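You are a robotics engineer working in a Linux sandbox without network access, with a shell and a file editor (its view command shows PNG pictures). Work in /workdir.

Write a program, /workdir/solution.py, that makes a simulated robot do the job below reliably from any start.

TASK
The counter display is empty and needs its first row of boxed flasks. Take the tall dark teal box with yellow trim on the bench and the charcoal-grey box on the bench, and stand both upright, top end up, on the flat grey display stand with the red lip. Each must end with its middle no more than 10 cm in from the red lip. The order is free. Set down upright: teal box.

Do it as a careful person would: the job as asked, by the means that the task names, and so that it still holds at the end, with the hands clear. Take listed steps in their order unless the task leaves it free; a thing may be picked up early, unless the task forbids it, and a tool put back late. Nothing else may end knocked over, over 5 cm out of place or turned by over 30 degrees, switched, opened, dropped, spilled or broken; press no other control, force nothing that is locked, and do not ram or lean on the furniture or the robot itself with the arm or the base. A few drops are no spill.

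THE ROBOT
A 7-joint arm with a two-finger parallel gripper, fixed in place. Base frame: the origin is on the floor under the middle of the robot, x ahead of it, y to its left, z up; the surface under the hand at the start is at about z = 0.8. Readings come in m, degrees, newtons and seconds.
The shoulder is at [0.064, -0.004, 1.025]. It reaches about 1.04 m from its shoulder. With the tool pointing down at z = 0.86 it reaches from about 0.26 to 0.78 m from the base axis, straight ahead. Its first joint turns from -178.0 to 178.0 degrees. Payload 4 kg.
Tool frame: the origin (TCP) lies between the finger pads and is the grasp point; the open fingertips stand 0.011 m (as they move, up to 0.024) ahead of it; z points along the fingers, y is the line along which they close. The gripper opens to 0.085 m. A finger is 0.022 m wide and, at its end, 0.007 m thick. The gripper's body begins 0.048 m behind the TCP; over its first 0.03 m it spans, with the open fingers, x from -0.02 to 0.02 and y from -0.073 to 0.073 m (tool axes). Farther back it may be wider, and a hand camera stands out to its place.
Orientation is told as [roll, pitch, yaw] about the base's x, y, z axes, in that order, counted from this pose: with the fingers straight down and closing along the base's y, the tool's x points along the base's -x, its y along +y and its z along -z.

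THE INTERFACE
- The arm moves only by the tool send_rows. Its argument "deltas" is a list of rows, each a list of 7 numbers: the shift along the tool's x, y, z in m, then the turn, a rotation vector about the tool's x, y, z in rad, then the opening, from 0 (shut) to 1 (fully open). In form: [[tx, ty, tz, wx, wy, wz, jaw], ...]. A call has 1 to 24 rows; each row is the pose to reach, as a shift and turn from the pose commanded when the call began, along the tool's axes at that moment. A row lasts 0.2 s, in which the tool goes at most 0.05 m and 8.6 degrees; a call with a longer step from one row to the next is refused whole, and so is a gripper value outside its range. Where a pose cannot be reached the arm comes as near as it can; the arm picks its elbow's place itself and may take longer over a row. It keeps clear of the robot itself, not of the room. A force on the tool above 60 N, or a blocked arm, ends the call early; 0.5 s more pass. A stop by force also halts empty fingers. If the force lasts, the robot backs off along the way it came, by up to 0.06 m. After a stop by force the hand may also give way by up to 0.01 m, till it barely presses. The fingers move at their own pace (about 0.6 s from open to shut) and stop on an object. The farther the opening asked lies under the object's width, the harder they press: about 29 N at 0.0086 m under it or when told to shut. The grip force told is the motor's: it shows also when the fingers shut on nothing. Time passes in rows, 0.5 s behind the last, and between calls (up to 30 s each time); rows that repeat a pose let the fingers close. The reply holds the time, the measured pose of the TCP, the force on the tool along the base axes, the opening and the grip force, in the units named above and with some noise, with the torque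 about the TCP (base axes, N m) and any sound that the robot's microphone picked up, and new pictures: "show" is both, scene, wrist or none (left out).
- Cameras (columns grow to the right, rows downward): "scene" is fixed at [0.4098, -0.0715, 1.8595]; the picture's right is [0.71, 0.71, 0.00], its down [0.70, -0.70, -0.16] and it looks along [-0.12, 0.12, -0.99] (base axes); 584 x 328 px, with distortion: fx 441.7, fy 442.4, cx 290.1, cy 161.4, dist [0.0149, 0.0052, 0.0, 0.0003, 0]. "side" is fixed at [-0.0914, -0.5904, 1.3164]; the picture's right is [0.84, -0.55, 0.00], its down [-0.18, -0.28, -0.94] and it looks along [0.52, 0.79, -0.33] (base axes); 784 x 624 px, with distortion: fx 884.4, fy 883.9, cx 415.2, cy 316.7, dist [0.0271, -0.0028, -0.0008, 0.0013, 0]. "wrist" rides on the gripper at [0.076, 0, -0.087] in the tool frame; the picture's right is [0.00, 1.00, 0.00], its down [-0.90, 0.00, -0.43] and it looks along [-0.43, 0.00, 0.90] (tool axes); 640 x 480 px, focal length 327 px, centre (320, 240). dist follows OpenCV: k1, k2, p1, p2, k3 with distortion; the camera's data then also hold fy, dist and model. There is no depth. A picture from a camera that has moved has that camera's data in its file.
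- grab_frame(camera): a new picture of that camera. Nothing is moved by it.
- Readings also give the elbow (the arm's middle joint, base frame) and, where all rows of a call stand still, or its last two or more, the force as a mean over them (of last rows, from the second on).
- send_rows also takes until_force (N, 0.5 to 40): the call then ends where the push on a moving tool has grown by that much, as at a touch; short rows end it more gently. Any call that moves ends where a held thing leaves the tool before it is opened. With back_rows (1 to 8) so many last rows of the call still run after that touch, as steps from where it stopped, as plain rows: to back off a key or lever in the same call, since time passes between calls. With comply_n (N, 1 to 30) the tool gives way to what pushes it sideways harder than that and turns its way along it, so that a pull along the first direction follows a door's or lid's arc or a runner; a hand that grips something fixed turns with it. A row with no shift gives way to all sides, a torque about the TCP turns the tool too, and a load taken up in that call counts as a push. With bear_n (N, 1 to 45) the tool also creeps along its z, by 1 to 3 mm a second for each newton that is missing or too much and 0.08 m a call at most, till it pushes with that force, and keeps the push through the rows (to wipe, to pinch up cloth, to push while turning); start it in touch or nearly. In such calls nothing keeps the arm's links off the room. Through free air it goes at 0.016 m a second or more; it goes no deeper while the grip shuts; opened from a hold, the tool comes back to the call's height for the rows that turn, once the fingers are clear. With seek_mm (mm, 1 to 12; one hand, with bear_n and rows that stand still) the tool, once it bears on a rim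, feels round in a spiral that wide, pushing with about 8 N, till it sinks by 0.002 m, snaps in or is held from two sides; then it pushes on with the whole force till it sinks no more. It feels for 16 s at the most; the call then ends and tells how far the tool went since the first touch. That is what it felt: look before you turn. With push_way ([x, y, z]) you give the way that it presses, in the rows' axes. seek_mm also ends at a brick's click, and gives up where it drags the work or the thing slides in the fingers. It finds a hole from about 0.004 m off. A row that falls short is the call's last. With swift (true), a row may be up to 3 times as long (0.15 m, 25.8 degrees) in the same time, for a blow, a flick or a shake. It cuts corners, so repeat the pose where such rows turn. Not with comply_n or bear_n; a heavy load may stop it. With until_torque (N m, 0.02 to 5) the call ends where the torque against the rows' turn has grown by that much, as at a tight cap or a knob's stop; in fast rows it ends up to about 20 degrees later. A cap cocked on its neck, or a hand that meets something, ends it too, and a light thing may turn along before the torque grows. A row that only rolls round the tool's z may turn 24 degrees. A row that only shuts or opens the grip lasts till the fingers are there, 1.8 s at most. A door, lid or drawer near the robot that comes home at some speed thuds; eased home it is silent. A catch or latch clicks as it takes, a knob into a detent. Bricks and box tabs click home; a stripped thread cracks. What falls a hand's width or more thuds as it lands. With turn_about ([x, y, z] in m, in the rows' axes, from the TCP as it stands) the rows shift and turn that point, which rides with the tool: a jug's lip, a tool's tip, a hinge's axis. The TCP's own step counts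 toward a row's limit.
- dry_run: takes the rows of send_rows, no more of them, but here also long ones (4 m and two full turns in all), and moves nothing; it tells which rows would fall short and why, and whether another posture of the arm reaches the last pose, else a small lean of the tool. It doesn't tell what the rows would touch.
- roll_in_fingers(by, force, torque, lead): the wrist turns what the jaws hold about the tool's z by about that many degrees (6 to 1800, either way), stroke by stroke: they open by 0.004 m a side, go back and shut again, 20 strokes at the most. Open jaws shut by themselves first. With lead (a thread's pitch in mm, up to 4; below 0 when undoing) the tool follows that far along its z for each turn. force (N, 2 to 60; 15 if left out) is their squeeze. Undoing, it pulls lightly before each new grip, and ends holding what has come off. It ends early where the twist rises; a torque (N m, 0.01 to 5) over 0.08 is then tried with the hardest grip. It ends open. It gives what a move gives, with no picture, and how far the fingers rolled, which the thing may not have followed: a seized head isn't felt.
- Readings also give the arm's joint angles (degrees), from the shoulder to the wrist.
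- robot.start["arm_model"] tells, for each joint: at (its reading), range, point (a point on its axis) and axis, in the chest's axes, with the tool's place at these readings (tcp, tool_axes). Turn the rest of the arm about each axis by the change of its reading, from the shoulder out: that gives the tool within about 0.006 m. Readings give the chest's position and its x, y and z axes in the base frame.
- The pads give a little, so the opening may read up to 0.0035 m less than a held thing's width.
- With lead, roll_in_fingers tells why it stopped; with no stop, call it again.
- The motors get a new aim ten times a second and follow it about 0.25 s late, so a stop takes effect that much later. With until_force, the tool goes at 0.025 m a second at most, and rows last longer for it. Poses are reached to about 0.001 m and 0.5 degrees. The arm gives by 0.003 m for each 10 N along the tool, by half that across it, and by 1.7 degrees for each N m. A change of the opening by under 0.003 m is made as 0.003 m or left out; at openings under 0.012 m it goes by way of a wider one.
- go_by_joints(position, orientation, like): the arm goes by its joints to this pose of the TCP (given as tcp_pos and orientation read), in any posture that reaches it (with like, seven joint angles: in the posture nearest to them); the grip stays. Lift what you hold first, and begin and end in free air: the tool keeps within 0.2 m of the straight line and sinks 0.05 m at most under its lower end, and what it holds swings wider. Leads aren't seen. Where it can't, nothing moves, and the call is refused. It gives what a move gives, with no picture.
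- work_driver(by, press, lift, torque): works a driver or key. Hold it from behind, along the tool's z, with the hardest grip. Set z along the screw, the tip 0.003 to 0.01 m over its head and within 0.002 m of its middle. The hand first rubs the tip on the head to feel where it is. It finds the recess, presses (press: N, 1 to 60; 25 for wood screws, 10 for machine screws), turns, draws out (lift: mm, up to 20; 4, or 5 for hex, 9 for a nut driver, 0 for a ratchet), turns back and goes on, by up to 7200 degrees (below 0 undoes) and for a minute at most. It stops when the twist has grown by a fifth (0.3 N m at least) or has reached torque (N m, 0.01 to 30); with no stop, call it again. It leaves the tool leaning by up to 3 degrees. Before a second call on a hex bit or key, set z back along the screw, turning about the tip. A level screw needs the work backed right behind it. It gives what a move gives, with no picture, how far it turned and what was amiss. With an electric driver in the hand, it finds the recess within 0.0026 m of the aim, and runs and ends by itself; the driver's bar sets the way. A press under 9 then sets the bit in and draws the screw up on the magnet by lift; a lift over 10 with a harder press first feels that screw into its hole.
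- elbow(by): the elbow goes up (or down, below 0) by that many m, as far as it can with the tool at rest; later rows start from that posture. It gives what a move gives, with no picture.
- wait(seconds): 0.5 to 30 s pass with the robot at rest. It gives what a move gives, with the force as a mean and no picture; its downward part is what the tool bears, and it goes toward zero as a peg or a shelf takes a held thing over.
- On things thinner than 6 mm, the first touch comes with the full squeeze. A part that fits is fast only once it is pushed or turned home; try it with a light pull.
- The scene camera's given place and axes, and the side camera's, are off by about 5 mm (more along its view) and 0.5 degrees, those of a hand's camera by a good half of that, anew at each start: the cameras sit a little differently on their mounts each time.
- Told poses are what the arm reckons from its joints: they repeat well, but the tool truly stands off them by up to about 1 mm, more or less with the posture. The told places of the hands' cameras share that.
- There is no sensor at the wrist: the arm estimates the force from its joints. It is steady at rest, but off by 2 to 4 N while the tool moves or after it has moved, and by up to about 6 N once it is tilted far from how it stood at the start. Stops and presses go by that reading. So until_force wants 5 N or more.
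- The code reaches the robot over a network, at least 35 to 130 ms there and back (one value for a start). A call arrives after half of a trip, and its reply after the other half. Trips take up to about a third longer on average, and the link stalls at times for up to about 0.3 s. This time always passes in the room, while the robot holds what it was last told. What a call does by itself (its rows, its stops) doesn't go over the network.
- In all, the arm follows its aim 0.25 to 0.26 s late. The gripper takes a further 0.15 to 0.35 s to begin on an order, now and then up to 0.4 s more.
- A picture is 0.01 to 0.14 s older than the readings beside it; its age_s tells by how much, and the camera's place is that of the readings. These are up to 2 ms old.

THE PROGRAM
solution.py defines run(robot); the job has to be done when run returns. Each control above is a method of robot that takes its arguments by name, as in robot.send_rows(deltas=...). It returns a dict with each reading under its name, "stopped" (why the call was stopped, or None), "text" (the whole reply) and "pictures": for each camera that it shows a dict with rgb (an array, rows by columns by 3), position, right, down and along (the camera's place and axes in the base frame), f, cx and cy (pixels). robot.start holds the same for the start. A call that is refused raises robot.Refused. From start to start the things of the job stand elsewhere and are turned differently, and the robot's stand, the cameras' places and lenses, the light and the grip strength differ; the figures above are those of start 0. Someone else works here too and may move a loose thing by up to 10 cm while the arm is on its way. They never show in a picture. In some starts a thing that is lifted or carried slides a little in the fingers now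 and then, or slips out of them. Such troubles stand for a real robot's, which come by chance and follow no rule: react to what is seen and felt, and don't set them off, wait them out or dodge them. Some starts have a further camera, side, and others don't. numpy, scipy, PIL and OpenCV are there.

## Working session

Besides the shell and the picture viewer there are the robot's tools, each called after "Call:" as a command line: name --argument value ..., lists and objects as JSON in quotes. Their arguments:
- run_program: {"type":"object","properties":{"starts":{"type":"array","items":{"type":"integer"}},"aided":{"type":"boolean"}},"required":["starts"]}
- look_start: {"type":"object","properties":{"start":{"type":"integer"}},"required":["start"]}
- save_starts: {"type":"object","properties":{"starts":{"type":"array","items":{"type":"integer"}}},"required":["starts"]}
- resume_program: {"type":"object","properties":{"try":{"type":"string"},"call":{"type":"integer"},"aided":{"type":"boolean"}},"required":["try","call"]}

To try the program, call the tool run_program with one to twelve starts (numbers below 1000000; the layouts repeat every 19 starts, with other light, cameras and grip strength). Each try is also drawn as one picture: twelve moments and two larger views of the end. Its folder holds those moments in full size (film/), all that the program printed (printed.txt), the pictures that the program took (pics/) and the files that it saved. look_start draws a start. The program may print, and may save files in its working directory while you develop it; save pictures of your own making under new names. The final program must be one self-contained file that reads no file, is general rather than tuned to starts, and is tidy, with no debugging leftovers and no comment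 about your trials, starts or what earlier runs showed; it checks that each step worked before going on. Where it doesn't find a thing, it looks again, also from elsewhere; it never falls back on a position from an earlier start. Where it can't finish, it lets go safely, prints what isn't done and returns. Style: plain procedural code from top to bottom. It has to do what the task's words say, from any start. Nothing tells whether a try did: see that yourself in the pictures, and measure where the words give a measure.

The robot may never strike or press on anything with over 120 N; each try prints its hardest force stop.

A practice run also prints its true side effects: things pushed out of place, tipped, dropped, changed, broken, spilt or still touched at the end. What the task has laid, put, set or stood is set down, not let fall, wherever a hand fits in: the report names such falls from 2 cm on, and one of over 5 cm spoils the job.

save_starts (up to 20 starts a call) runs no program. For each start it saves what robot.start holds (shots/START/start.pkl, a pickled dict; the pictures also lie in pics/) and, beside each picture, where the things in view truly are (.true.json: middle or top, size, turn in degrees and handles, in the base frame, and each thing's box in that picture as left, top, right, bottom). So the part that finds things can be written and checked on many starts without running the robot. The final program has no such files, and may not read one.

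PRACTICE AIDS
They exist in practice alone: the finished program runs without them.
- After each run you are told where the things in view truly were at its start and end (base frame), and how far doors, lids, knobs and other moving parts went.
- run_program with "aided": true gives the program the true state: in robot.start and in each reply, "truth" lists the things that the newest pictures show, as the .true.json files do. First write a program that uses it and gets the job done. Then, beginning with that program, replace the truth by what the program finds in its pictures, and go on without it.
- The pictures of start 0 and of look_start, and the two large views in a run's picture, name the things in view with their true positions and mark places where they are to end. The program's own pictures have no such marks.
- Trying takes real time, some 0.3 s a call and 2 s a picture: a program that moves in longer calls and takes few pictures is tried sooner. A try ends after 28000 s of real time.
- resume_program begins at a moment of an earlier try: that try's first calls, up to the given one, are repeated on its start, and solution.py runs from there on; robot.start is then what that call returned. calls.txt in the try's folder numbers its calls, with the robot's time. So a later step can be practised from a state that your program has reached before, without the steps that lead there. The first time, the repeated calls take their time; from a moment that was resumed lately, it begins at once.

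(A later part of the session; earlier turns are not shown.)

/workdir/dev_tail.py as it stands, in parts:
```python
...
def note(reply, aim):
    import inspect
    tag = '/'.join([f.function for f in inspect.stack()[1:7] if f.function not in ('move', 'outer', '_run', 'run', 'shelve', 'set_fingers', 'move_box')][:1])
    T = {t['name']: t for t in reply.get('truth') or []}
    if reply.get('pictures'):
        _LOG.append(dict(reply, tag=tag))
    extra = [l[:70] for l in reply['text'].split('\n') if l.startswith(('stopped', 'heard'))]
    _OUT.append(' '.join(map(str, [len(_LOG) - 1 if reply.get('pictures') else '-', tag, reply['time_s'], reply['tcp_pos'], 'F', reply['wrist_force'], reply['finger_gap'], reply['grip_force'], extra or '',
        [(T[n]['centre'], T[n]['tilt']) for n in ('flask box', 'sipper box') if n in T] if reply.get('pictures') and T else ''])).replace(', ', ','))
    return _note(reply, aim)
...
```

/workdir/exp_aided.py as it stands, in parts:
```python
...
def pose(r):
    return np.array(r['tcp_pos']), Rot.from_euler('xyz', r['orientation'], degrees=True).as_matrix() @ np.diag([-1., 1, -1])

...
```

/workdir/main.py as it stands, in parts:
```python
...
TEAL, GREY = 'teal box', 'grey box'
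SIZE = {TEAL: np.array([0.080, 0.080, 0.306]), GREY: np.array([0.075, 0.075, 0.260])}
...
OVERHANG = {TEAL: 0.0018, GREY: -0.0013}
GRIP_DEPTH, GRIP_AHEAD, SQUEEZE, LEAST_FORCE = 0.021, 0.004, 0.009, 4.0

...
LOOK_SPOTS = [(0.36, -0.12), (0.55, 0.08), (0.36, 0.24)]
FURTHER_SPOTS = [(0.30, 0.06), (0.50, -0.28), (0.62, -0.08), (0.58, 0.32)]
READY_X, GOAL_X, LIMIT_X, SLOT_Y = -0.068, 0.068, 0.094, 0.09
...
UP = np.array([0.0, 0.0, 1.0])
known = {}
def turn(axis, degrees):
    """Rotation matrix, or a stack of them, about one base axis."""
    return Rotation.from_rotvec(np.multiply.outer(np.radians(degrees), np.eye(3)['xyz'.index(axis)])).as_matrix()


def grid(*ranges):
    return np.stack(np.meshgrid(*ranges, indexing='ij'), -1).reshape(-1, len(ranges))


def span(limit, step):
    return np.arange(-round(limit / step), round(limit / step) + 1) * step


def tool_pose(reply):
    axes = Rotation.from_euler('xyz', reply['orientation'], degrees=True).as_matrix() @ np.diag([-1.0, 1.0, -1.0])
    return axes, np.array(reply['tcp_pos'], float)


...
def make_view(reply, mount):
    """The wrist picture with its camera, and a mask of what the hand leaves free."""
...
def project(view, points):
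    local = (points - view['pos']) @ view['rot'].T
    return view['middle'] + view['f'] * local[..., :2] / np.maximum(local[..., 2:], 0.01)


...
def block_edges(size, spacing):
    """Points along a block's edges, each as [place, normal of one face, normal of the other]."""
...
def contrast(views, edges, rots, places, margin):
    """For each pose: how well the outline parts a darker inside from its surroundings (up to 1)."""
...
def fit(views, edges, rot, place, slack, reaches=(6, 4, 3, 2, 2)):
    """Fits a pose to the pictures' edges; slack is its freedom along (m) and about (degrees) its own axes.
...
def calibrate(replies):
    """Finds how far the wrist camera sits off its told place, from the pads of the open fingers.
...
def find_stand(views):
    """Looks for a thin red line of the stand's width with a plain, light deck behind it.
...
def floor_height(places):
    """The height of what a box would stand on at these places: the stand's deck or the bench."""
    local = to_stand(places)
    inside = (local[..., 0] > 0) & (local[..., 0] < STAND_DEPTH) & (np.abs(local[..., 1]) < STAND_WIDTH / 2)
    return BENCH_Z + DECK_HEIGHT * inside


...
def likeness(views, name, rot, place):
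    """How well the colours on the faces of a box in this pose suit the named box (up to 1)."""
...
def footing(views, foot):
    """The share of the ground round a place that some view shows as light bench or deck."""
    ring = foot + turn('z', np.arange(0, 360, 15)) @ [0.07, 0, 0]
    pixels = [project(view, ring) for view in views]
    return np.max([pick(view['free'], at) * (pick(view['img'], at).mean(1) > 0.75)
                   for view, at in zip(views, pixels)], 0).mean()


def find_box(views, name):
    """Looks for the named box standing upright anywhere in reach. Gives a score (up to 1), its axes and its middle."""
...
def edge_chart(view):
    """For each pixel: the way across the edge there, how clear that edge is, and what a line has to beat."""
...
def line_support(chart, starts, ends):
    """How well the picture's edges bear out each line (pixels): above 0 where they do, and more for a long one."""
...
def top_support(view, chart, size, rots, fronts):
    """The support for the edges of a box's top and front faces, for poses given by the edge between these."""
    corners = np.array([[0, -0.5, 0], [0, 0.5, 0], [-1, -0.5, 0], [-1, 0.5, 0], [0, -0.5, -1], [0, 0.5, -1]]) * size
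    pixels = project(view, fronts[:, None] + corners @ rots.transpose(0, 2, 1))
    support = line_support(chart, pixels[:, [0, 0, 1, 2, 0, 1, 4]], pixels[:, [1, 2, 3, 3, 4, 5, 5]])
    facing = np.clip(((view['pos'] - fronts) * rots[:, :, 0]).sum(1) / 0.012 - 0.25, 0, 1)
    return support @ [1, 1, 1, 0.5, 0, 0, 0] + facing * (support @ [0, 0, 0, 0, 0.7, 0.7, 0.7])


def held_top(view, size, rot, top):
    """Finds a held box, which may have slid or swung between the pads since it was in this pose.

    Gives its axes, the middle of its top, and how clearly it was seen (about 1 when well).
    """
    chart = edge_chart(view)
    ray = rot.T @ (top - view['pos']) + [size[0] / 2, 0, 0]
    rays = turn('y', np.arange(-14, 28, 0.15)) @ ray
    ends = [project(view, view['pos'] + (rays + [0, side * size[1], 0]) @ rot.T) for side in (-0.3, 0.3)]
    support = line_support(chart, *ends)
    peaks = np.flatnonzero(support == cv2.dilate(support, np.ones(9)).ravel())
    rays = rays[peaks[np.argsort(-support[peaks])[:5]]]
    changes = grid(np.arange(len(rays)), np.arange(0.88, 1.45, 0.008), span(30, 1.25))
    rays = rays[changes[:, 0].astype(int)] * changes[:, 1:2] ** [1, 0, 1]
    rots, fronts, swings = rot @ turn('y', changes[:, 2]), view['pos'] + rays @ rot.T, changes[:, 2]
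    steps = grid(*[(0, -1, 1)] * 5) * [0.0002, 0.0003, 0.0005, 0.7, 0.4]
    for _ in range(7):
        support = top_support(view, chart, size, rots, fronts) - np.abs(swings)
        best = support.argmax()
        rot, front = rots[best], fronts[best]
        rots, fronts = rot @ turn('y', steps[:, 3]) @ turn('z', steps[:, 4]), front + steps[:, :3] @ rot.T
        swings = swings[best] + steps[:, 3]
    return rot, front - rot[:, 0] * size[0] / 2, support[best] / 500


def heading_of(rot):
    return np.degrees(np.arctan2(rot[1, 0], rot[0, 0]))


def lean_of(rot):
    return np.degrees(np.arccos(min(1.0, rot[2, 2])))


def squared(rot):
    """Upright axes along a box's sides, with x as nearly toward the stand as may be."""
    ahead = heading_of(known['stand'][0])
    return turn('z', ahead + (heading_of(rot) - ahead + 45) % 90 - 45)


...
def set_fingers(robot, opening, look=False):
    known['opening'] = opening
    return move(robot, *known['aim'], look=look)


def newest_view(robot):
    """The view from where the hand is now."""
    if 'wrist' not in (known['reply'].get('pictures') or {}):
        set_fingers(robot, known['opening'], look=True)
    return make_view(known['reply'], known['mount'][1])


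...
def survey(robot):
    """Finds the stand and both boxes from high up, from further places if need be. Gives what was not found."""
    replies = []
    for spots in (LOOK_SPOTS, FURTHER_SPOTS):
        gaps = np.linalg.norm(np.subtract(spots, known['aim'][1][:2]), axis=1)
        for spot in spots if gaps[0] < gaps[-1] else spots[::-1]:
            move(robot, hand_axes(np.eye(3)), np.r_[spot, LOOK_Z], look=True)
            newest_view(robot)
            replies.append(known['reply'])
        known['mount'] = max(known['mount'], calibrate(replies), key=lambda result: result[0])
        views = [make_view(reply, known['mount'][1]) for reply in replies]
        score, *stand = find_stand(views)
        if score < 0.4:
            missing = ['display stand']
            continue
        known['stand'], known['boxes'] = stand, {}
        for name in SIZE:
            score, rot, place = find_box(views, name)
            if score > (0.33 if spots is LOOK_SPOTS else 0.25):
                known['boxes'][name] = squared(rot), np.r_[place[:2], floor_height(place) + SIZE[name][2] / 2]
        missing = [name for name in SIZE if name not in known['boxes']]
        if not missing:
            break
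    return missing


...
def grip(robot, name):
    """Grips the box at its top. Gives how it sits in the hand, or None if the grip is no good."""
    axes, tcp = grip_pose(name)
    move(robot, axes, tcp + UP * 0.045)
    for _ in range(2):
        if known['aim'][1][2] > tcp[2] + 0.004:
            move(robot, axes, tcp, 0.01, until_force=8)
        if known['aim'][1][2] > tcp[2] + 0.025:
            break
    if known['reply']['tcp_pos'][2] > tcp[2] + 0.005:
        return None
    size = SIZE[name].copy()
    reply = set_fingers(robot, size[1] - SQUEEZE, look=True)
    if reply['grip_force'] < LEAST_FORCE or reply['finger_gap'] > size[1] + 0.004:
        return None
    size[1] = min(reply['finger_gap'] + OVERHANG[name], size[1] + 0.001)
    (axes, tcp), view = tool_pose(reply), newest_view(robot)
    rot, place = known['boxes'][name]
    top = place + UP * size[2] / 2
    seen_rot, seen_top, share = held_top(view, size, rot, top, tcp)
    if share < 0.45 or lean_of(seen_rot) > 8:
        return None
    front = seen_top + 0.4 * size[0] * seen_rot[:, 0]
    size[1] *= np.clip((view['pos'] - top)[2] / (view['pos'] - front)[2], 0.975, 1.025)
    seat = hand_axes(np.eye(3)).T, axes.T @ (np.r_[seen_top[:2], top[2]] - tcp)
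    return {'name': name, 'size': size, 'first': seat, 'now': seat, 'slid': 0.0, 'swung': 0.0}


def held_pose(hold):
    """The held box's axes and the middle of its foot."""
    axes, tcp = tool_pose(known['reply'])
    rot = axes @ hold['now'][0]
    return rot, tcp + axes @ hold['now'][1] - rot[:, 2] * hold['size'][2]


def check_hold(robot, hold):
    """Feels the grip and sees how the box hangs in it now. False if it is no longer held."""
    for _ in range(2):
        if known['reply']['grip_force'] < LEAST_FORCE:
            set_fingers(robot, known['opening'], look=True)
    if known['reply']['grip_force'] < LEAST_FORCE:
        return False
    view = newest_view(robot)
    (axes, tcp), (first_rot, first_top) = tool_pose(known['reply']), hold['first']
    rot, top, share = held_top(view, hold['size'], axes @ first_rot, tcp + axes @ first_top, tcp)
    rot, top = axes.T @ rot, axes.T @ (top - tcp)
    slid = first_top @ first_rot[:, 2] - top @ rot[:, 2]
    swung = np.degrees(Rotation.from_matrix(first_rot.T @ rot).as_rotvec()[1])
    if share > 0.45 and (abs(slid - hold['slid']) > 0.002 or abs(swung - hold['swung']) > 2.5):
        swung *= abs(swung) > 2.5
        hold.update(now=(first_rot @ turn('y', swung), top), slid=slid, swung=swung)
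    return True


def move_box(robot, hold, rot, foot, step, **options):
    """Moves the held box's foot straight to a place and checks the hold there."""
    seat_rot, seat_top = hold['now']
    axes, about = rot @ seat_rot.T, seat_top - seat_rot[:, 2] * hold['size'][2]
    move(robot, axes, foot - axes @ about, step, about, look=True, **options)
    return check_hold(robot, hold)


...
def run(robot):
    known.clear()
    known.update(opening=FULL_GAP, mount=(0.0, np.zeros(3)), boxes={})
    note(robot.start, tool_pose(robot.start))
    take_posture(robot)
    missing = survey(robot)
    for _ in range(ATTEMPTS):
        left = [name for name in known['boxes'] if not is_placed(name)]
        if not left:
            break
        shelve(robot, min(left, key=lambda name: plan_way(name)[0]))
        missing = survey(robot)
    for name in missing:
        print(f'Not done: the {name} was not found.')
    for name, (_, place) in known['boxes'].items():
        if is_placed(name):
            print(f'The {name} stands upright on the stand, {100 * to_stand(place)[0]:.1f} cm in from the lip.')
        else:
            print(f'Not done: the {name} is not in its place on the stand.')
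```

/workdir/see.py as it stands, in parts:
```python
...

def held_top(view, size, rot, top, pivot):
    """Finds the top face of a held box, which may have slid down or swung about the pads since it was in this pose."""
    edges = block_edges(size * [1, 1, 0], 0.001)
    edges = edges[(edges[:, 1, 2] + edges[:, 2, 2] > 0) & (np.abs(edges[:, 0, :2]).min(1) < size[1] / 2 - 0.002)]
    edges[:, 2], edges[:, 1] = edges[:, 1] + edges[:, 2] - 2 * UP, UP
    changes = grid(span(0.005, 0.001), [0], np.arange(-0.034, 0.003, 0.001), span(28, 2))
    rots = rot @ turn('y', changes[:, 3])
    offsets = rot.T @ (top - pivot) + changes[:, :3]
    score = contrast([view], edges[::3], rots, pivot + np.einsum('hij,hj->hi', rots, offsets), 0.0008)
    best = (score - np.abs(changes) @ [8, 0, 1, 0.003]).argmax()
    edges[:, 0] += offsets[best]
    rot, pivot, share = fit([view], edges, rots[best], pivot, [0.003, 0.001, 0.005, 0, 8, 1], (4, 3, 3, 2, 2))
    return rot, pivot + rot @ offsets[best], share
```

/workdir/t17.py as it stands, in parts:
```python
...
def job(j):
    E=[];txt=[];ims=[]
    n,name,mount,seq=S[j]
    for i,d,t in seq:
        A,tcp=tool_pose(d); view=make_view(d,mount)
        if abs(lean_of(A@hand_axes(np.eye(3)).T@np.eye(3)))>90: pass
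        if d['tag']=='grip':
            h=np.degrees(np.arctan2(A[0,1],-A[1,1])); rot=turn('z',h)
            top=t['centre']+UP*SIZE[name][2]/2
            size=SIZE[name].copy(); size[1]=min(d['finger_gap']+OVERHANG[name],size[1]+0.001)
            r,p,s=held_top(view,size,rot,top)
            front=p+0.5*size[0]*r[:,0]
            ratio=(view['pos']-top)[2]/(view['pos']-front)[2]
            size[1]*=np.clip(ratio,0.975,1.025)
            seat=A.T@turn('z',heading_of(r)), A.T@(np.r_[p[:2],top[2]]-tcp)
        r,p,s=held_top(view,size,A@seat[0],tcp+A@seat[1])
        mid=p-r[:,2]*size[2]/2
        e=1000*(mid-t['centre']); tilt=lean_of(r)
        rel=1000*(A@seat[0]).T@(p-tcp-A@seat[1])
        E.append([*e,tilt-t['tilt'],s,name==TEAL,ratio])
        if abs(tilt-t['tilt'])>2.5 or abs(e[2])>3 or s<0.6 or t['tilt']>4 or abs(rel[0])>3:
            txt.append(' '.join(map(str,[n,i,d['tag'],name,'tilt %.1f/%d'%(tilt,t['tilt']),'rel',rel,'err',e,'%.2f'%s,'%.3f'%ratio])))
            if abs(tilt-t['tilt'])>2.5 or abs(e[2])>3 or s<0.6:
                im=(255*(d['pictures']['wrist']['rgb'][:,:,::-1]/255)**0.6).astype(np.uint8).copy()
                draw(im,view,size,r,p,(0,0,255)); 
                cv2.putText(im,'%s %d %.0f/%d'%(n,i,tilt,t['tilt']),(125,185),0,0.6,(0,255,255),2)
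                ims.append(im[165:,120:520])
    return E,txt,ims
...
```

View /workdir/v/b.png

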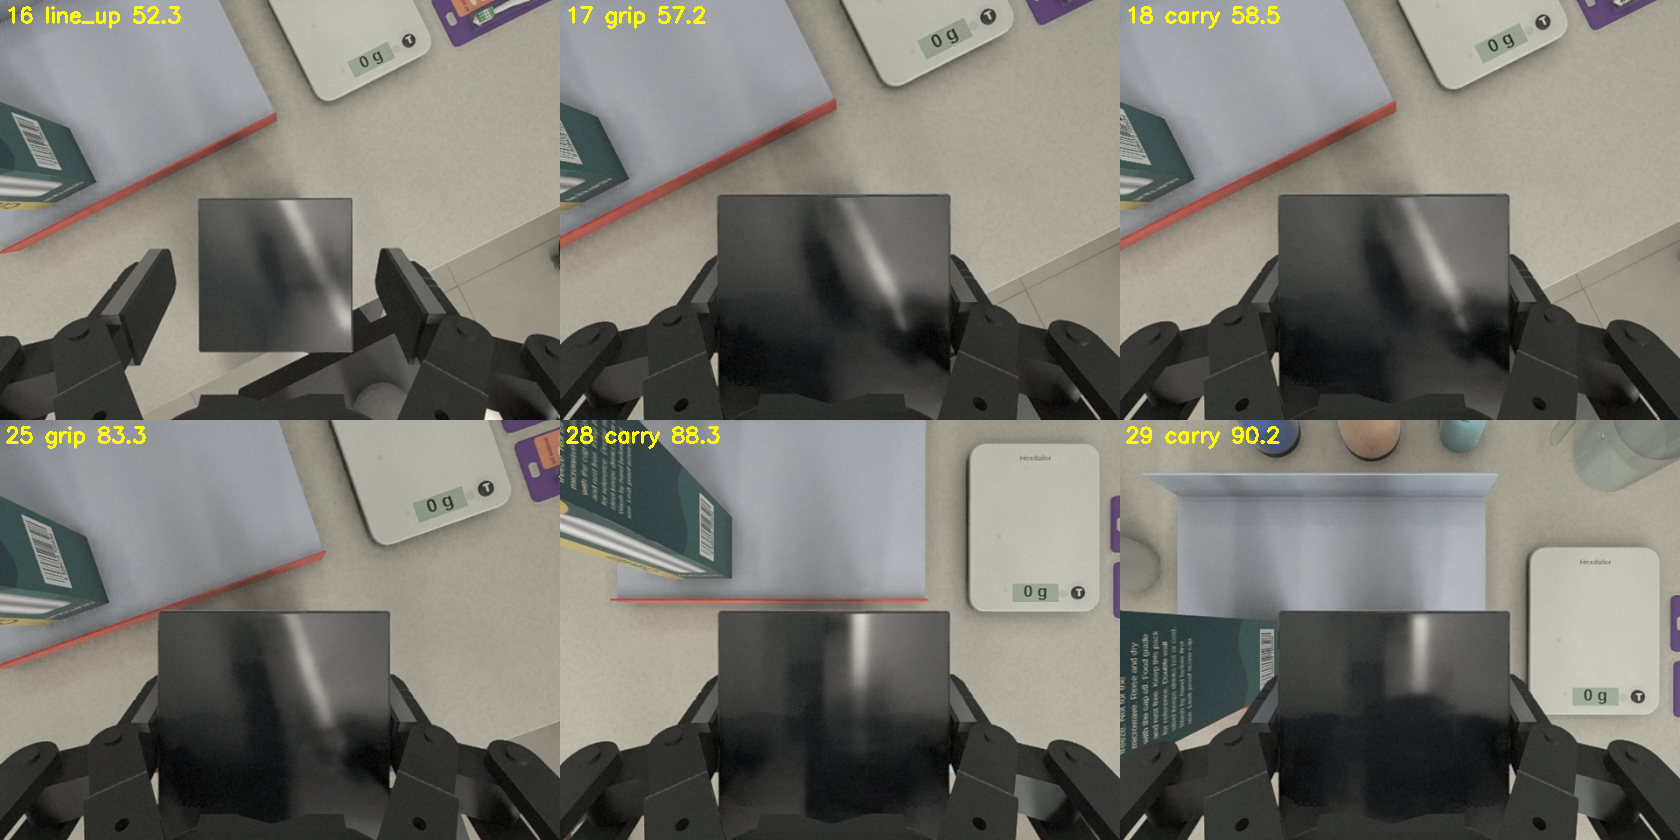

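```bash
cd /workdir && python - <<'E'
s=open('/workdir/main.py').read()
s=s.replace("/ 0.012 - 0.25, 0, 1)","/ 0.012 - 0.4, 0, 1)")
s=s.replace("return support @ [1, 1, 1, 0.5, 0, 0, 0] + facing * (support @ [0, 0, 0, 0, 0.7, 0.7, 0.7])","return support[:, :4] @ [1, 1, 1, 0.5] + 0.7 * facing * support[:, 4:].sum(1)")
s=s.replace("pixels[:, [0, 0, 1, 2, 0, 1, 4]], pixels[:, [1, 2, 3, 3, 4, 5, 5]]","pixels[:, [0, 0, 1, 2, 0, 1]], pixels[:, [1, 2, 3, 3, 4, 5]]")
s=s.replace("- np.abs(swings)\n","- 0.5 * np.abs(swings) - 20 * np.tanh(np.abs(swings) / 4)\n")
open('/workdir/main.py','w').write(s)
t=open('/workdir/t17.py').read()
t=t.replace("r,p,s=held_top(view,size,rot,top)","top=top-A[:,1]*((top-tcp)@A[:,1]); r,p,s=max((held_top(view,size,rot,top+A[:,1]*k) for k in span(0.001,0.0005)),key=lambda x:x[2]); dy=(p-tcp)@A[:,1]")
t=t.replace("name==TEAL,ratio]","name==TEAL,ratio,1000*dy]")
open('/workdir/t17.py','w').write(t)
t=open('/workdir/t16.py').read()
t=t.replace("r,p,s=held_top(view,size,rot,top)","r,p,s=max((held_top(view,size,rot,top+A[:,1]*(k-(top-tcp)@A[:,1])) for k in span(0.001,0.0005)),key=lambda x:x[2])")
open('/workdir/t16.py','w').write(t)
E
export OMP_NUM_THREADS=1; python t16.py; python t17.py
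```

```text
start16 6 teal box 0 true pitch 0 [-3.8  0.  20.5] err [-0.7  0.7 -1.8] -3.7 0.98 0.16s
start16 9 teal box 3 true pitch 4 [-27.   -0.3  -0.7] err [-1.4  1.3 -4. ] -0.7 0.73 0.15s
start16 11 teal box 5 true pitch 13 [-3.1 -0.3 11.5] err [ 0.5  0.9 -3.3] -4.6 0.85 0.15s
start2 32 grey box 11 true pitch 18 [-17.8   1.4  -0.9] err [-0.8 -1.2 -1. ] -3.1 0.95 0.19s
bad>3 3 bad>6 0 z>4 1
208 [-0.28  0.15 -0.11 -0.3   1.02  0.  ] [0.6  0.48 0.66 0.93 0.13 0.  ]
208 [-0.65  0.02 -0.86 -0.15  1.07  1.  ] [0.93 0.4  0.84 1.06 0.12 0.  ]
003_start0 13 carry grey box tilt 0.3/0 rel [0.5 0.  9.8] err [-1.  -0.1 10.2] 0.81 1.006
003_start10 7 carry teal box tilt 21.0/22 rel [  3.4   0.  -23.7] err [ 1.3 -0.2 -0.8] 1.07 0.992
003_start10 13 carry grey box tilt 8.6/9 rel [ 2.6  0.  -5.6] err [ 0.1 -1.4 -1.4] 1.07 1.008
003_start6 14 lost grey box tilt 0.2/0 rel [  4.    0.3 -24.9] err [-0.6 -1.5 -2.2] 1.30 0.998
003_start9 13 carry grey box tilt 26.5/26 rel [  5.4  -0.6 -25.1] err [-2.6 -0.4 -0.3] 1.18 1.004
004_start14 7 carry teal box tilt 5.1/1 rel [-0.5 -0.6 -3. ] err [ 9.6  0.1 -0.8] 0.89 0.991
004_start16 14 carry teal box tilt 4.9/1 rel [ 0.6  0.6 -4.8] err [ 8.3  1.1 -2. ] 0.94 1.005
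004_start16 15 rise teal box tilt 5.5/1 rel [ 0.7  0.3 -5.8] err [11.   0.5 -2.2] 0.96 1.005
004_start16 20 grip grey box tilt 3.3/0 rel [-0.1  0.  -0.7] err [ 5.8  4.9 -0.5] 0.85 0.992
004_start17 7 carry teal box tilt 4.3/1 rel [ 0.3 -0.  -2.9] err [ 8.2  0.4 -0.8] 1.02 1.000
004_start17 9 cross teal box tilt 4.9/1 rel [ 0.1  0.  -3.3] err [ 9.3  0.  -1.1] 0.98 1.000
004_start5 24 carry teal box tilt 21.5/22 rel [-8.2  0.  -6.2] err [-2.1  0.5 -1.3] 1.55 1.008
004_start5 25 rise teal box tilt 20.8/20 rel [-8.3 -0.3 -6.4] err [-1.   0.3 -0.7] 1.54 1.008
004_start5 26 cross teal box tilt 17.5/18 rel [-6.2  0.  -9.2] err [-0.8  0.1 -1.8] 1.51 1.008
004_start6 7 carry teal box tilt 1.7/1 rel [ -3.3  -0.  -13.6] err [-2.3 -1.7 -0.3] 1.14 0.992
004_start6 8 lost teal box tilt 0.9/1 rel [ -3.    0.3 -13.7] err [-0.3 -2.  -0.3] 1.14 0.992
004_start6 9 lost teal box tilt 2.3/1 rel [ -3.1   0.3 -13.8] err [-4.1 -2.  -0.2] 1.15 0.992
004_start6 16 lost teal box tilt 0.4/0 rel [  6.8  -0.3 -15.3] err [ 0.1 -0.3 -1.3] 1.27 0.997
004_start6 17 lost teal box tilt 0.4/0 rel [  6.8  -0.3 -15.3] err [ 0.1 -0.3 -1.3] 1.28 0.997
004_start6 33 cross grey box tilt 8.6/1 rel [-0.1 -0.   0.8] err [19.9 -0.8  2.4] 0.79 1.005
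004_start9 7 lost teal box tilt 0.3/0 rel [  4.9  -0.3 -14.6] err [ 0.5  0.3 -1.9] 1.21 1.010
004_start9 8 lost teal box tilt 0.3/0 rel [  4.6  -0.3 -14.6] err [ 0.3  0.3 -1.9] 1.16 1.010
004_start9 13 lift teal box tilt 2.7/0 rel [ 0.5 -0.  -4. ] err [ 6.1 -0.2 -0.8] 1.04 1.005
004_start9 14 carry teal box tilt 4.8/0 rel [ 0.5 -0.  -4.9] err [11.7 -0.3 -1. ] 1.05 1.005
004_start9 15 rise teal box tilt 4.3/0 rel [ 0.6 -0.3 -4. ] err [ 9.9 -0.9 -0.6] 1.04 1.005
007_start0 25 carry grey box tilt 2.4/0 rel [ 0.3  0.  11.4] err [-6.5 -1.  11.1] 0.86 0.997
007_start5 27 set_down grey box tilt 2.5/0 rel [-0.6  0.   0.9] err [-5.6 -0.5  1.1] 0.94 1.005
008_start10 21 carry grey box tilt 0.3/1 rel [-17.   -0.3 -14. ] err [-1.4 -1.4 -1.8] 1.10 1.000
008_start10 22 set_down grey box tilt 16.4/16 rel [-16.8  -0.3 -14.1] err [-1.8 -1.5 -1.4] 0.91 1.000
008_start10 23 set_down grey box tilt 21.9/22 rel [-16.9  -0.  -14.1] err [-1.4 -1.  -1.3] 0.89 1.000
008_start10 24 set_down grey box tilt 22.0/22 rel [-17.4  -0.6 -14.2] err [-2.  -1.4 -1.8] 0.89 1.000
008_start16 14 carry teal box tilt 0.1/0 rel [  3.3   0.3 -14.9] err [-1.2 -0.1 -0.1] 1.13 1.002
008_start16 33 carry grey box tilt 0.8/0 rel [ 8.6 -0.  -0.3] err [ 9.6 -0.1  0.3] 0.80 1.000
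008_start21 8 carry teal box tilt 0.4/0 rel [ -5.   0. -15.] err [-1.6  0.9 -0.8] 1.09 1.002
008_start21 29 carry grey box tilt 0.1/0 rel [ 7.6  0.  -0.9] err [ 7.7 -0.1 -0.7] 1.07 1.008
008_start23 25 carry grey box tilt 0.2/0 rel [ 5.8 -0.   1. ] err [5.2 0.2 1.5] 1.00 0.992
008_start25 9 carry teal box tilt 3.7/0 rel [ 0.1  0.  -0.5] err [ 8.2  0.5 -0.4] 1.12 0.988
008_start25 19 carry grey box tilt 3.9/0 rel [-0.5  0.   0.4] err [-9.2  3.8  0.2] 0.95 0.998
bad>3 11 bad>6 1 z>4 2
431 [ 0.378 -0.128 -0.286  0.55   1.048  0.     1.     0.038] [2.747 0.876 1.317 0.868 0.101 0.    0.006 0.416]
431 [-0.457  0.001 -0.401  0.374  1.139  1.     1.001 -0.089] [3.029 0.615 0.709 0.999 0.094 0.    0.009 0.325]
```

```bash
cd /workdir && python - <<'E'
s=open('/workdir/main.py').read()
a=s.index('def held_top('); b=s.index('def heading_of')
new='''def held_top(view, size, rot, top, pivot):
    """Finds a held box, which may have slid or swung about the pads since it was in this pose.

    Gives its axes, the middle of its top, and how clearly it was seen (about 1 when well).
    """
    chart, old_rot, old_front = edge_chart(view), rot, top + rot[:, 0] * size[0] / 2
    rays = turn('y', span(28, 0.15)) @ (rot.T @ (old_front - view['pos']))
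    ends = [project(view, view['pos'] + (rays + [0, side * size[1], 0]) @ rot.T) for side in (-0.3, 0.3)]
    support = line_support(chart, *ends)
    peaks = np.flatnonzero(support == cv2.dilate(support, np.ones(9)).ravel())
    rays = rays[peaks[np.argsort(-support[peaks])[:6]]]
    changes = grid(np.arange(len(rays)), np.arange(0.84, 1.45, 0.008), span(30, 1.25))
    rays = rays[changes[:, 0].astype(int)] * changes[:, 1:2] ** [1, 0, 1]
    rots, fronts = rot @ turn('y', changes[:, 2]), view['pos'] + rays @ rot.T
    steps = grid(*[(0, -1, 1)] * 5) * [0.0002, 0.0003, 0.0005, 0.7, 0.4]
    for _ in range(7):
        ahead, _, down = (np.einsum('hij,hi->hj', rots, pivot - fronts) - (pivot - old_front) @ old_rot).T
        swing = np.abs(rots[:, :, 0] @ old_rot[:, 2])
        odds = 40 * np.tanh(np.abs(ahead) / 0.004) + 25 * np.tanh(swing / 0.07) + 30 * swing - 12000 * down.clip(max=0)
        support = top_support(view, chart, size, rots, fronts) - odds
        rot, front = rots[support.argmax()], fronts[support.argmax()]
        rots, fronts = rot @ turn('y', steps[:, 3]) @ turn('z', steps[:, 4]), front + steps[:, :3] @ rot.T
    return rot, front - rot[:, 0] * size[0] / 2, support.max() / 500


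'''
open('/workdir/main.py','w').write(s[:a]+new+s[b:])
for f in ('t16.py','t17.py'):
    t=open('/workdir/'+f).read()
    t=t.replace("top+A[:,1]*k)","top+A[:,1]*k,tcp)").replace("@A[:,1])) for k","@A[:,1]),tcp) for k").replace("tcp+A@seat[1])\n","tcp+A@seat[1],tcp)\n")
    open('/workdir/'+f,'w').write(t)
E
export OMP_NUM_THREADS=1; python t16.py; python t17.py
```

```text
start16 6 teal box 0 true pitch 0 [-3.8  0.  20.5] err [-0.8  0.7 -1.8] -4.4 0.95 0.22s
start16 9 teal box 3 true pitch 4 [-27.   -0.3  -0.7] err [-1.3  1.  -4. ] -0.7 0.65 0.22s
start17 24 grey box 3 true pitch 11 [-10.   -0.3   7.9] err [ 0.8  0.7 -1.9] -3.1 0.96 0.20s
start18 13 teal box 7 true pitch 21 [-28.2   0.7   5.9] err [ 0.2 -1.   1.4] 4.3 0.66 0.15s
bad>3 3 bad>6 0 z>4 1
208 [-0.25  0.13 -0.14 -0.35  0.97  0.  ] [0.57 0.49 0.72 0.96 0.14 0.  ]
208 [-0.63  0.05 -0.69 -0.1   1.01  1.  ] [1.75 0.41 0.89 1.14 0.13 0.  ]
003_start10 7 carry teal box tilt 21.0/22 rel [  3.    0.  -24.3] err [ 1.  -0.2 -1.3] 0.98 0.998
003_start10 13 carry grey box tilt 7.9/9 rel [ 2.1 -0.3 -6. ] err [ 1.3 -1.6 -2. ] 1.06 1.008
003_start6 14 lost grey box tilt 0.2/0 rel [  4.1   0.6 -24.2] err [-0.4 -1.5 -1.5] 1.24 0.992
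003_start9 13 carry grey box tilt 17.6/26 rel [  2.9  -0.  -28.7] err [ 13.9   0.8 -11.5] 0.83 1.017
004_start5 24 carry teal box tilt 21.5/22 rel [-8.3  0.  -6.2] err [-2.   0.8 -1.3] 1.49 1.008
004_start5 25 rise teal box tilt 20.8/20 rel [-8.6 -0.3 -6.4] err [-1.1  0.6 -0.8] 1.49 1.008
004_start5 26 cross teal box tilt 18.2/18 rel [-7.3 -0.3 -9.5] err [ 0.   0.1 -1.6] 1.40 1.008
004_start6 7 carry teal box tilt 1.7/1 rel [ -3.2  -0.  -13.6] err [-2.2 -1.7 -0.3] 1.08 0.992
004_start6 8 lost teal box tilt 1.4/1 rel [ -3.1   0.3 -14. ] err [-1.9 -2.  -0.6] 1.09 0.992
004_start6 9 lost teal box tilt 0.9/1 rel [ -3.1   0.3 -14.3] err [-0.5 -2.1 -0.8] 1.08 0.992
004_start6 16 lost teal box tilt 0.4/0 rel [  6.7  -0.3 -15.3] err [-0.  -0.3 -1.3] 1.19 0.997
004_start6 17 lost teal box tilt 0.4/0 rel [  6.7  -0.3 -15.3] err [-0.  -0.3 -1.3] 1.21 0.997
004_start6 31 carry grey box tilt 0.3/1 rel [ 0.1 -0.  -3.5] err [ 0.6 -0.9 -3.2] 0.76 0.998
004_start9 7 lost teal box tilt 0.3/0 rel [  4.8  -0.3 -14.6] err [ 0.5  0.3 -1.9] 1.12 1.010
004_start9 8 lost teal box tilt 0.3/0 rel [  4.8  -0.3 -14.6] err [ 0.6  0.3 -1.9] 1.09 1.010
007_start5 17 grip grey box tilt 2.5/0 rel [ 0.2  0.  -0.9] err [ 5.  -2.1 -0.8] 1.07 1.006
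008_start10 21 carry grey box tilt 0.3/1 rel [-16.6  -0.3 -13.5] err [-1.1 -1.5 -1.3] 1.02 0.996
008_start10 22 set_down grey box tilt 16.4/16 rel [-16.6  -0.3 -12.8] err [-1.3 -1.6 -0.1] 0.83 0.996
008_start10 23 set_down grey box tilt 21.9/22 rel [-16.8   0.  -12.7] err [-0.8 -1.1  0. ] 0.81 0.996
008_start10 24 set_down grey box tilt 22.0/22 rel [-17.1  -0.6 -13.5] err [-1.5 -1.5 -1.3] 0.84 0.996
008_start21 8 carry teal box tilt 0.4/0 rel [ -4.9   0.  -14.4] err [-0.1  0.8 -0.3] 1.02 1.002
008_start21 19 set_down teal box tilt 2.5/0 rel [-0.5  0.  -5.4] err [ 4.1  0.5 -0.8] 1.08 1.005
008_start26 17 grip grey box tilt 2.5/0 rel [ 0.1  0.  -0.9] err [ 5.8 -1.2 -0.8] 0.89 0.992
bad>3 1 bad>6 1 z>4 1
431 [ 0.206 -0.076 -0.4    0.484  1.043  0.     0.998  0.038] [2.024 0.819 1.015 0.876 0.101 0.    0.008 0.441]
431 [-0.649 -0.008 -0.488  0.213  1.126  1.     1.    -0.001] [2.148 0.617 0.701 0.7   0.09  0.    0.008 0.369]
```

```bash
cd /workdir && python - <<'E'
s=open('/workdir/main.py').read()
s=s.replace("np.arange(0.84, 1.45, 0.008)","np.geomspace(0.84, 1.65, 88)")
open('/workdir/main.py','w').write(s)
E
cat > mk7.py <<'E'
import pickle,glob
from main import *
out=[]
for f in sorted(glob.glob('runs/00[78]_*/log.pkl')+glob.glob('runs/00[56]_*/log.pkl')):
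    L=pickle.load(open(f,'rb'))
    i=0
    while i<len(L):
        if L[i]['tag']=='survey':
            j=i
            while j<len(L) and L[j]['tag']=='survey': j+=1
            R=L[i:i+3]; T={}
            for d in L[i:j]:
                for t in d['truth']: T[t['name']]=t
            R=[dict({kk:d[kk] for kk in ('orientation','tcp_pos','finger_gap')},pictures={'wrist':d['pictures']['wrist']}) for d in R]
            mount=calibrate(R)[1]; views=[make_view(d,mount) for d in R]
            out.append((f[5:-8],i,R,T,mount,find_stand(views)[1:])); i=j
        else: i+=1
pickle.dump(out,open('v/set7.pkl','wb')); print(len(out))
E
python mk7.py; cat > t18.py <<'E'
import pickle
from main import *
for n,i,R,T,mount,stand in pickle.load(open('v/set7.pkl','rb')):
    known['stand']=stand; views=[make_view(d,mount) for d in R]; o=[]; low=False
    for name,tn in ((TEAL,'flask box'),(GREY,'sipper box')):
        if tn not in T: o.append('none'); continue
        size=SIZE[name]; edges=block_edges(size,0.004)
        rot,place,share=fit(views,edges,turn('z',T[tn]['yaw']),np.array(T[tn]['centre']),[0.01,0.01,0.002,0,0,6],(8,6,4,3,2))
        c=(share,likeness(views,name,rot,place),min(1,footing(views,place-UP*size[2]/2)/0.6),min(1,contrast(views,edges,rot[None],place[None],0.004)[0]/0.7))
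        o.append('%s %.2f = sh %.2f li %.2f fo %.2f co %.2f'%(T[tn]['centre'],np.prod(c),*c)); low|=np.prod(c)<0.52
    if low: print(n,i,' | '.join(o))
E
python t18.py
```

```text
66
005_start100 1 [0.48, 0.2, 0.953] 0.50 = sh 0.65 li 1.00 fo 1.00 co 0.77 | [0.37, -0.176, 0.93] 0.74 = sh 0.74 li 1.00 fo 1.00 co 1.00
005_start105 1 [0.48, 0.25, 0.953] 0.41 = sh 0.67 li 1.00 fo 0.76 co 0.80 | [0.374, 0.235, 0.93] 0.59 = sh 0.79 li 0.88 fo 1.00 co 0.85
005_start106 1 [0.48, 0.15, 0.953] 0.49 = sh 0.61 li 1.00 fo 1.00 co 0.80 | [0.383, -0.118, 0.93] 0.68 = sh 0.69 li 1.00 fo 1.00 co 0.99
005_start98 1 [0.48, 0.2, 0.953] 0.48 = sh 0.65 li 1.00 fo 1.00 co 0.73 | [0.45, -0.128, 0.93] 0.80 = sh 0.83 li 1.00 fo 1.00 co 0.97
005_start99 1 [0.43, 0.2, 0.953] 0.54 = sh 0.78 li 1.00 fo 0.83 co 0.83 | [0.304, 0.182, 0.93] 0.35 = sh 0.73 li 0.95 fo 0.69 co 0.72
006_start107 1 [0.43, 0.2, 0.953] 0.61 = sh 0.65 li 1.00 fo 1.00 co 0.94 | [0.403, -0.16, 0.93] 0.47 = sh 0.56 li 1.00 fo 0.97 co 0.86
006_start108 1 [0.53, 0.15, 0.953] 0.51 = sh 0.71 li 1.00 fo 0.83 co 0.85 | [0.397, 0.152, 0.93] 0.39 = sh 0.68 li 0.85 fo 1.00 co 0.67
006_start109 1 [0.48, 0.2, 0.953] 0.43 = sh 0.57 li 1.00 fo 1.00 co 0.76 | [0.385, -0.014, 0.93] 0.69 = sh 0.71 li 1.00 fo 1.00 co 0.97
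006_start113 1 [0.48, 0.2, 0.953] 0.47 = sh 0.66 li 1.00 fo 1.00 co 0.71 | [0.367, 0.052, 0.93] 0.61 = sh 0.75 li 1.00 fo 1.00 co 0.82
007_start0 12 [0.602, 0.187, 0.975] 0.50 = sh 0.62 li 1.00 fo 1.00 co 0.81 | [0.291, -0.09, 0.93] 0.62 = sh 0.71 li 1.00 fo 1.00 co 0.87
007_start5 12 [0.653, 0.19, 0.975] 0.52 = sh 0.65 li 1.00 fo 1.00 co 0.80 | [0.37, -0.176, 0.93] 0.70 = sh 0.70 li 1.00 fo 1.00 co 1.00
008_start10 25 [0.655, 0.239, 0.975] 0.34 = sh 0.71 li 1.00 fo 0.62 co 0.77 | [0.553, 0.145, 0.866] 0.03 = sh 0.11 li 0.82 fo 1.00 co 0.29
008_start16 1 [0.48, 0.15, 0.953] 0.48 = sh 0.63 li 1.00 fo 1.00 co 0.76 | [0.49, -0.043, 0.93] 0.68 = sh 0.72 li 1.00 fo 1.00 co 0.94
008_start16 8 [0.481, 0.15, 0.953] 0.45 = sh 0.59 li 1.00 fo 1.00 co 0.76 | [0.49, -0.043, 0.93] 0.68 = sh 0.74 li 0.99 fo 1.00 co 0.93
008_start16 15 [0.484, 0.15, 0.953] 0.47 = sh 0.60 li 1.00 fo 1.00 co 0.78 | [0.49, -0.043, 0.93] 0.70 = sh 0.74 li 1.00 fo 1.00 co 0.94
008_start22 12 [0.653, 0.185, 0.975] 0.44 = sh 0.58 li 1.00 fo 1.00 co 0.77 | [0.45, -0.128, 0.93] 0.84 = sh 0.84 li 1.00 fo 1.00 co 1.00
008_start22 26 [0.653, 0.185, 0.975] 0.51 = sh 0.65 li 1.00 fo 1.00 co 0.79 | [0.649, 0.007, 0.952] 0.81 = sh 0.83 li 1.00 fo 1.00 co 0.97
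008_start23 1 [0.43, 0.2, 0.953] 0.42 = sh 0.81 li 1.00 fo 0.62 co 0.84 | [0.304, 0.182, 0.93] 0.52 = sh 0.74 li 0.99 fo 1.00 co 0.70
008_start23 12 [0.606, 0.188, 0.975] 0.49 = sh 0.64 li 1.00 fo 1.00 co 0.77 | [0.304, 0.182, 0.93] 0.64 = sh 0.82 li 1.00 fo 1.00 co 0.77
008_start23 29 [0.606, 0.188, 0.975] 0.49 = sh 0.62 li 1.00 fo 1.00 co 0.78 | [0.605, 0.008, 0.952] 0.53 = sh 0.67 li 0.83 fo 1.00 co 0.95
008_start24 1 [0.48, 0.2, 0.953] 0.49 = sh 0.64 li 1.00 fo 1.00 co 0.77 | [0.37, -0.176, 0.93] 0.73 = sh 0.73 li 1.00 fo 1.00 co 1.00
008_start24 8 [0.479, 0.199, 0.953] 0.48 = sh 0.63 li 1.00 fo 1.00 co 0.77 | [0.37, -0.176, 0.93] 0.74 = sh 0.74 li 1.00 fo 1.00 co 1.00
008_start9 13 [0.713, 0.137, 0.975] 0.51 = sh 0.69 li 0.95 fo 1.00 co 0.78 | [0.534, -0.082, 0.93] 0.82 = sh 0.82 li 1.00 fo 1.00 co 1.00
```

```bash
cd /workdir && python - <<'E'
s=open('/workdir/main.py').read()
def rep(a,b):
    global s
    assert s.count(a)==1,a
    s=s.replace(a,b)
rep("GRIP_DEPTH, GRIP_AHEAD, SQUEEZE, LEAST_FORCE = 0.021, 0.004, 0.009, 4.0",
"""GRIP_DEPTH, GRIP_AHEAD = 0.021, 0.004
# The grip is tightened step by step (m under the box's width) until it has its force (N): the grey carton dents easily.
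SQUEEZES = (0.0045, 0.0077, 0.0109)
GRIP_FORCE = {TEAL: 20.0, GREY: 11.5}
LEAST_FORCE = 4.0""")
rep("FURTHER_SPOTS = [(0.30, 0.06), (0.50, -0.28), (0.62, -0.08), (0.58, 0.32)]","FURTHER_SPOTS = [(0.28, 0.06), (0.45, -0.30), (0.55, -0.10), (0.46, 0.32)]")
a=s.index("    size = SIZE[name].copy()\n    reply = set_fingers"); b=s.index("def held_pose")
s=s[:a]+'''    size = SIZE[name].copy()
    for squeeze in SQUEEZES:
        reply = set_fingers(robot, size[1] - squeeze)
        if reply['grip_force'] >= GRIP_FORCE[name]:
            break
    if reply['grip_force'] < LEAST_FORCE or reply['finger_gap'] > size[1] + 0.004:
        return None
    size[1] = min(reply['finger_gap'] + OVERHANG[name], size[1] + 0.001)
    view, (axes, tcp), (rot, place) = newest_view(robot), tool_pose(known['reply']), known['boxes'][name]
    top = place + UP * size[2] / 2 - axes[:, 1] * ((place + UP * size[2] / 2 - tcp) @ axes[:, 1])
    seen_rot, seen_top, clearness = max((held_top(view, size, rot, top + side * axes[:, 1], tcp)
                                         for side in span(0.001, 0.0005)), key=lambda result: result[2])
    if clearness < 0.45 or lean_of(seen_rot) > 8:
        return None
    front = seen_top + size[0] / 2 * seen_rot[:, 0]
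    size[1] *= np.clip((view['pos'] - top)[2] / (view['pos'] - front)[2], 0.975, 1.025)
    seat = axes.T @ turn('z', heading_of(seen_rot)), axes.T @ (np.r_[seen_top[:2], top[2]] - tcp)
    return {'size': size, 'first': seat, 'now': seat, 'slid': 0.0, 'swung': 0.0}


'''+s[b:]
a=s.index("    rot, top, share = held_top(view, hold['size']"); b=s.index("def move_box")
s=s[:a]+'''    rot, top, clearness = held_top(view, hold['size'], axes @ first_rot, tcp + axes @ first_top, tcp)
    top, swung = axes.T @ (top - tcp), np.degrees(Rotation.from_matrix((axes @ first_rot).T @ rot).as_rotvec()[1])
    if clearness > 0.45 and (np.linalg.norm(top - hold['now'][1]) > 0.002 or abs(swung - hold['swung']) > 3):
        swung *= abs(swung) > 3
        hold.update(now=(first_rot @ turn('y', swung), top), slid=np.linalg.norm(top - first_top), swung=swung)
    return True


'''+s[b:]
a=s.index("        if score < 0.4:\n"); b=s.index("        if not missing:")
s=s[:a]+'''        missing = [] if score > 0.4 else ['display stand']
        known['stand'], known['boxes'] = known['stand'] if missing else stand, {}
        for name in SIZE if known['stand'] else ():
            score, rot, place = find_box(views, name)
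            if score > (0.33 if spots is LOOK_SPOTS else 0.25):
                known['boxes'][name] = squared(rot), np.r_[place[:2], floor_height(place) + SIZE[name][2] / 2]
            else:
                missing.append(name)
'''+s[b:]
rep("mount=(0.0, np.zeros(3)), boxes={})","mount=(0.0, np.zeros(3)), stand=None, boxes={})")
open('/workdir/main.py','w').write(s)
t=open('/workdir/dev_tail.py').read()
t=t.replace("if f.function not in ('move', 'outer',","if f.function not in ('newest_view', 'move', 'outer',")
t=t.replace("_LOG.append(dict(reply, tag=tag))","_LOG.append(dict(reply, tag=tag, pictures={'wrist': reply['pictures']['wrist']}))")
open('/workdir/dev_tail.py','w').write(t)
E
cat main.py dev_tail.py > solution.py; python -c "import solution"; df -h /workdir | tail -1; du -sh runs
```

```text
/dev/vda        252G  4.4G   77G   6% /
2.2G	runs
```

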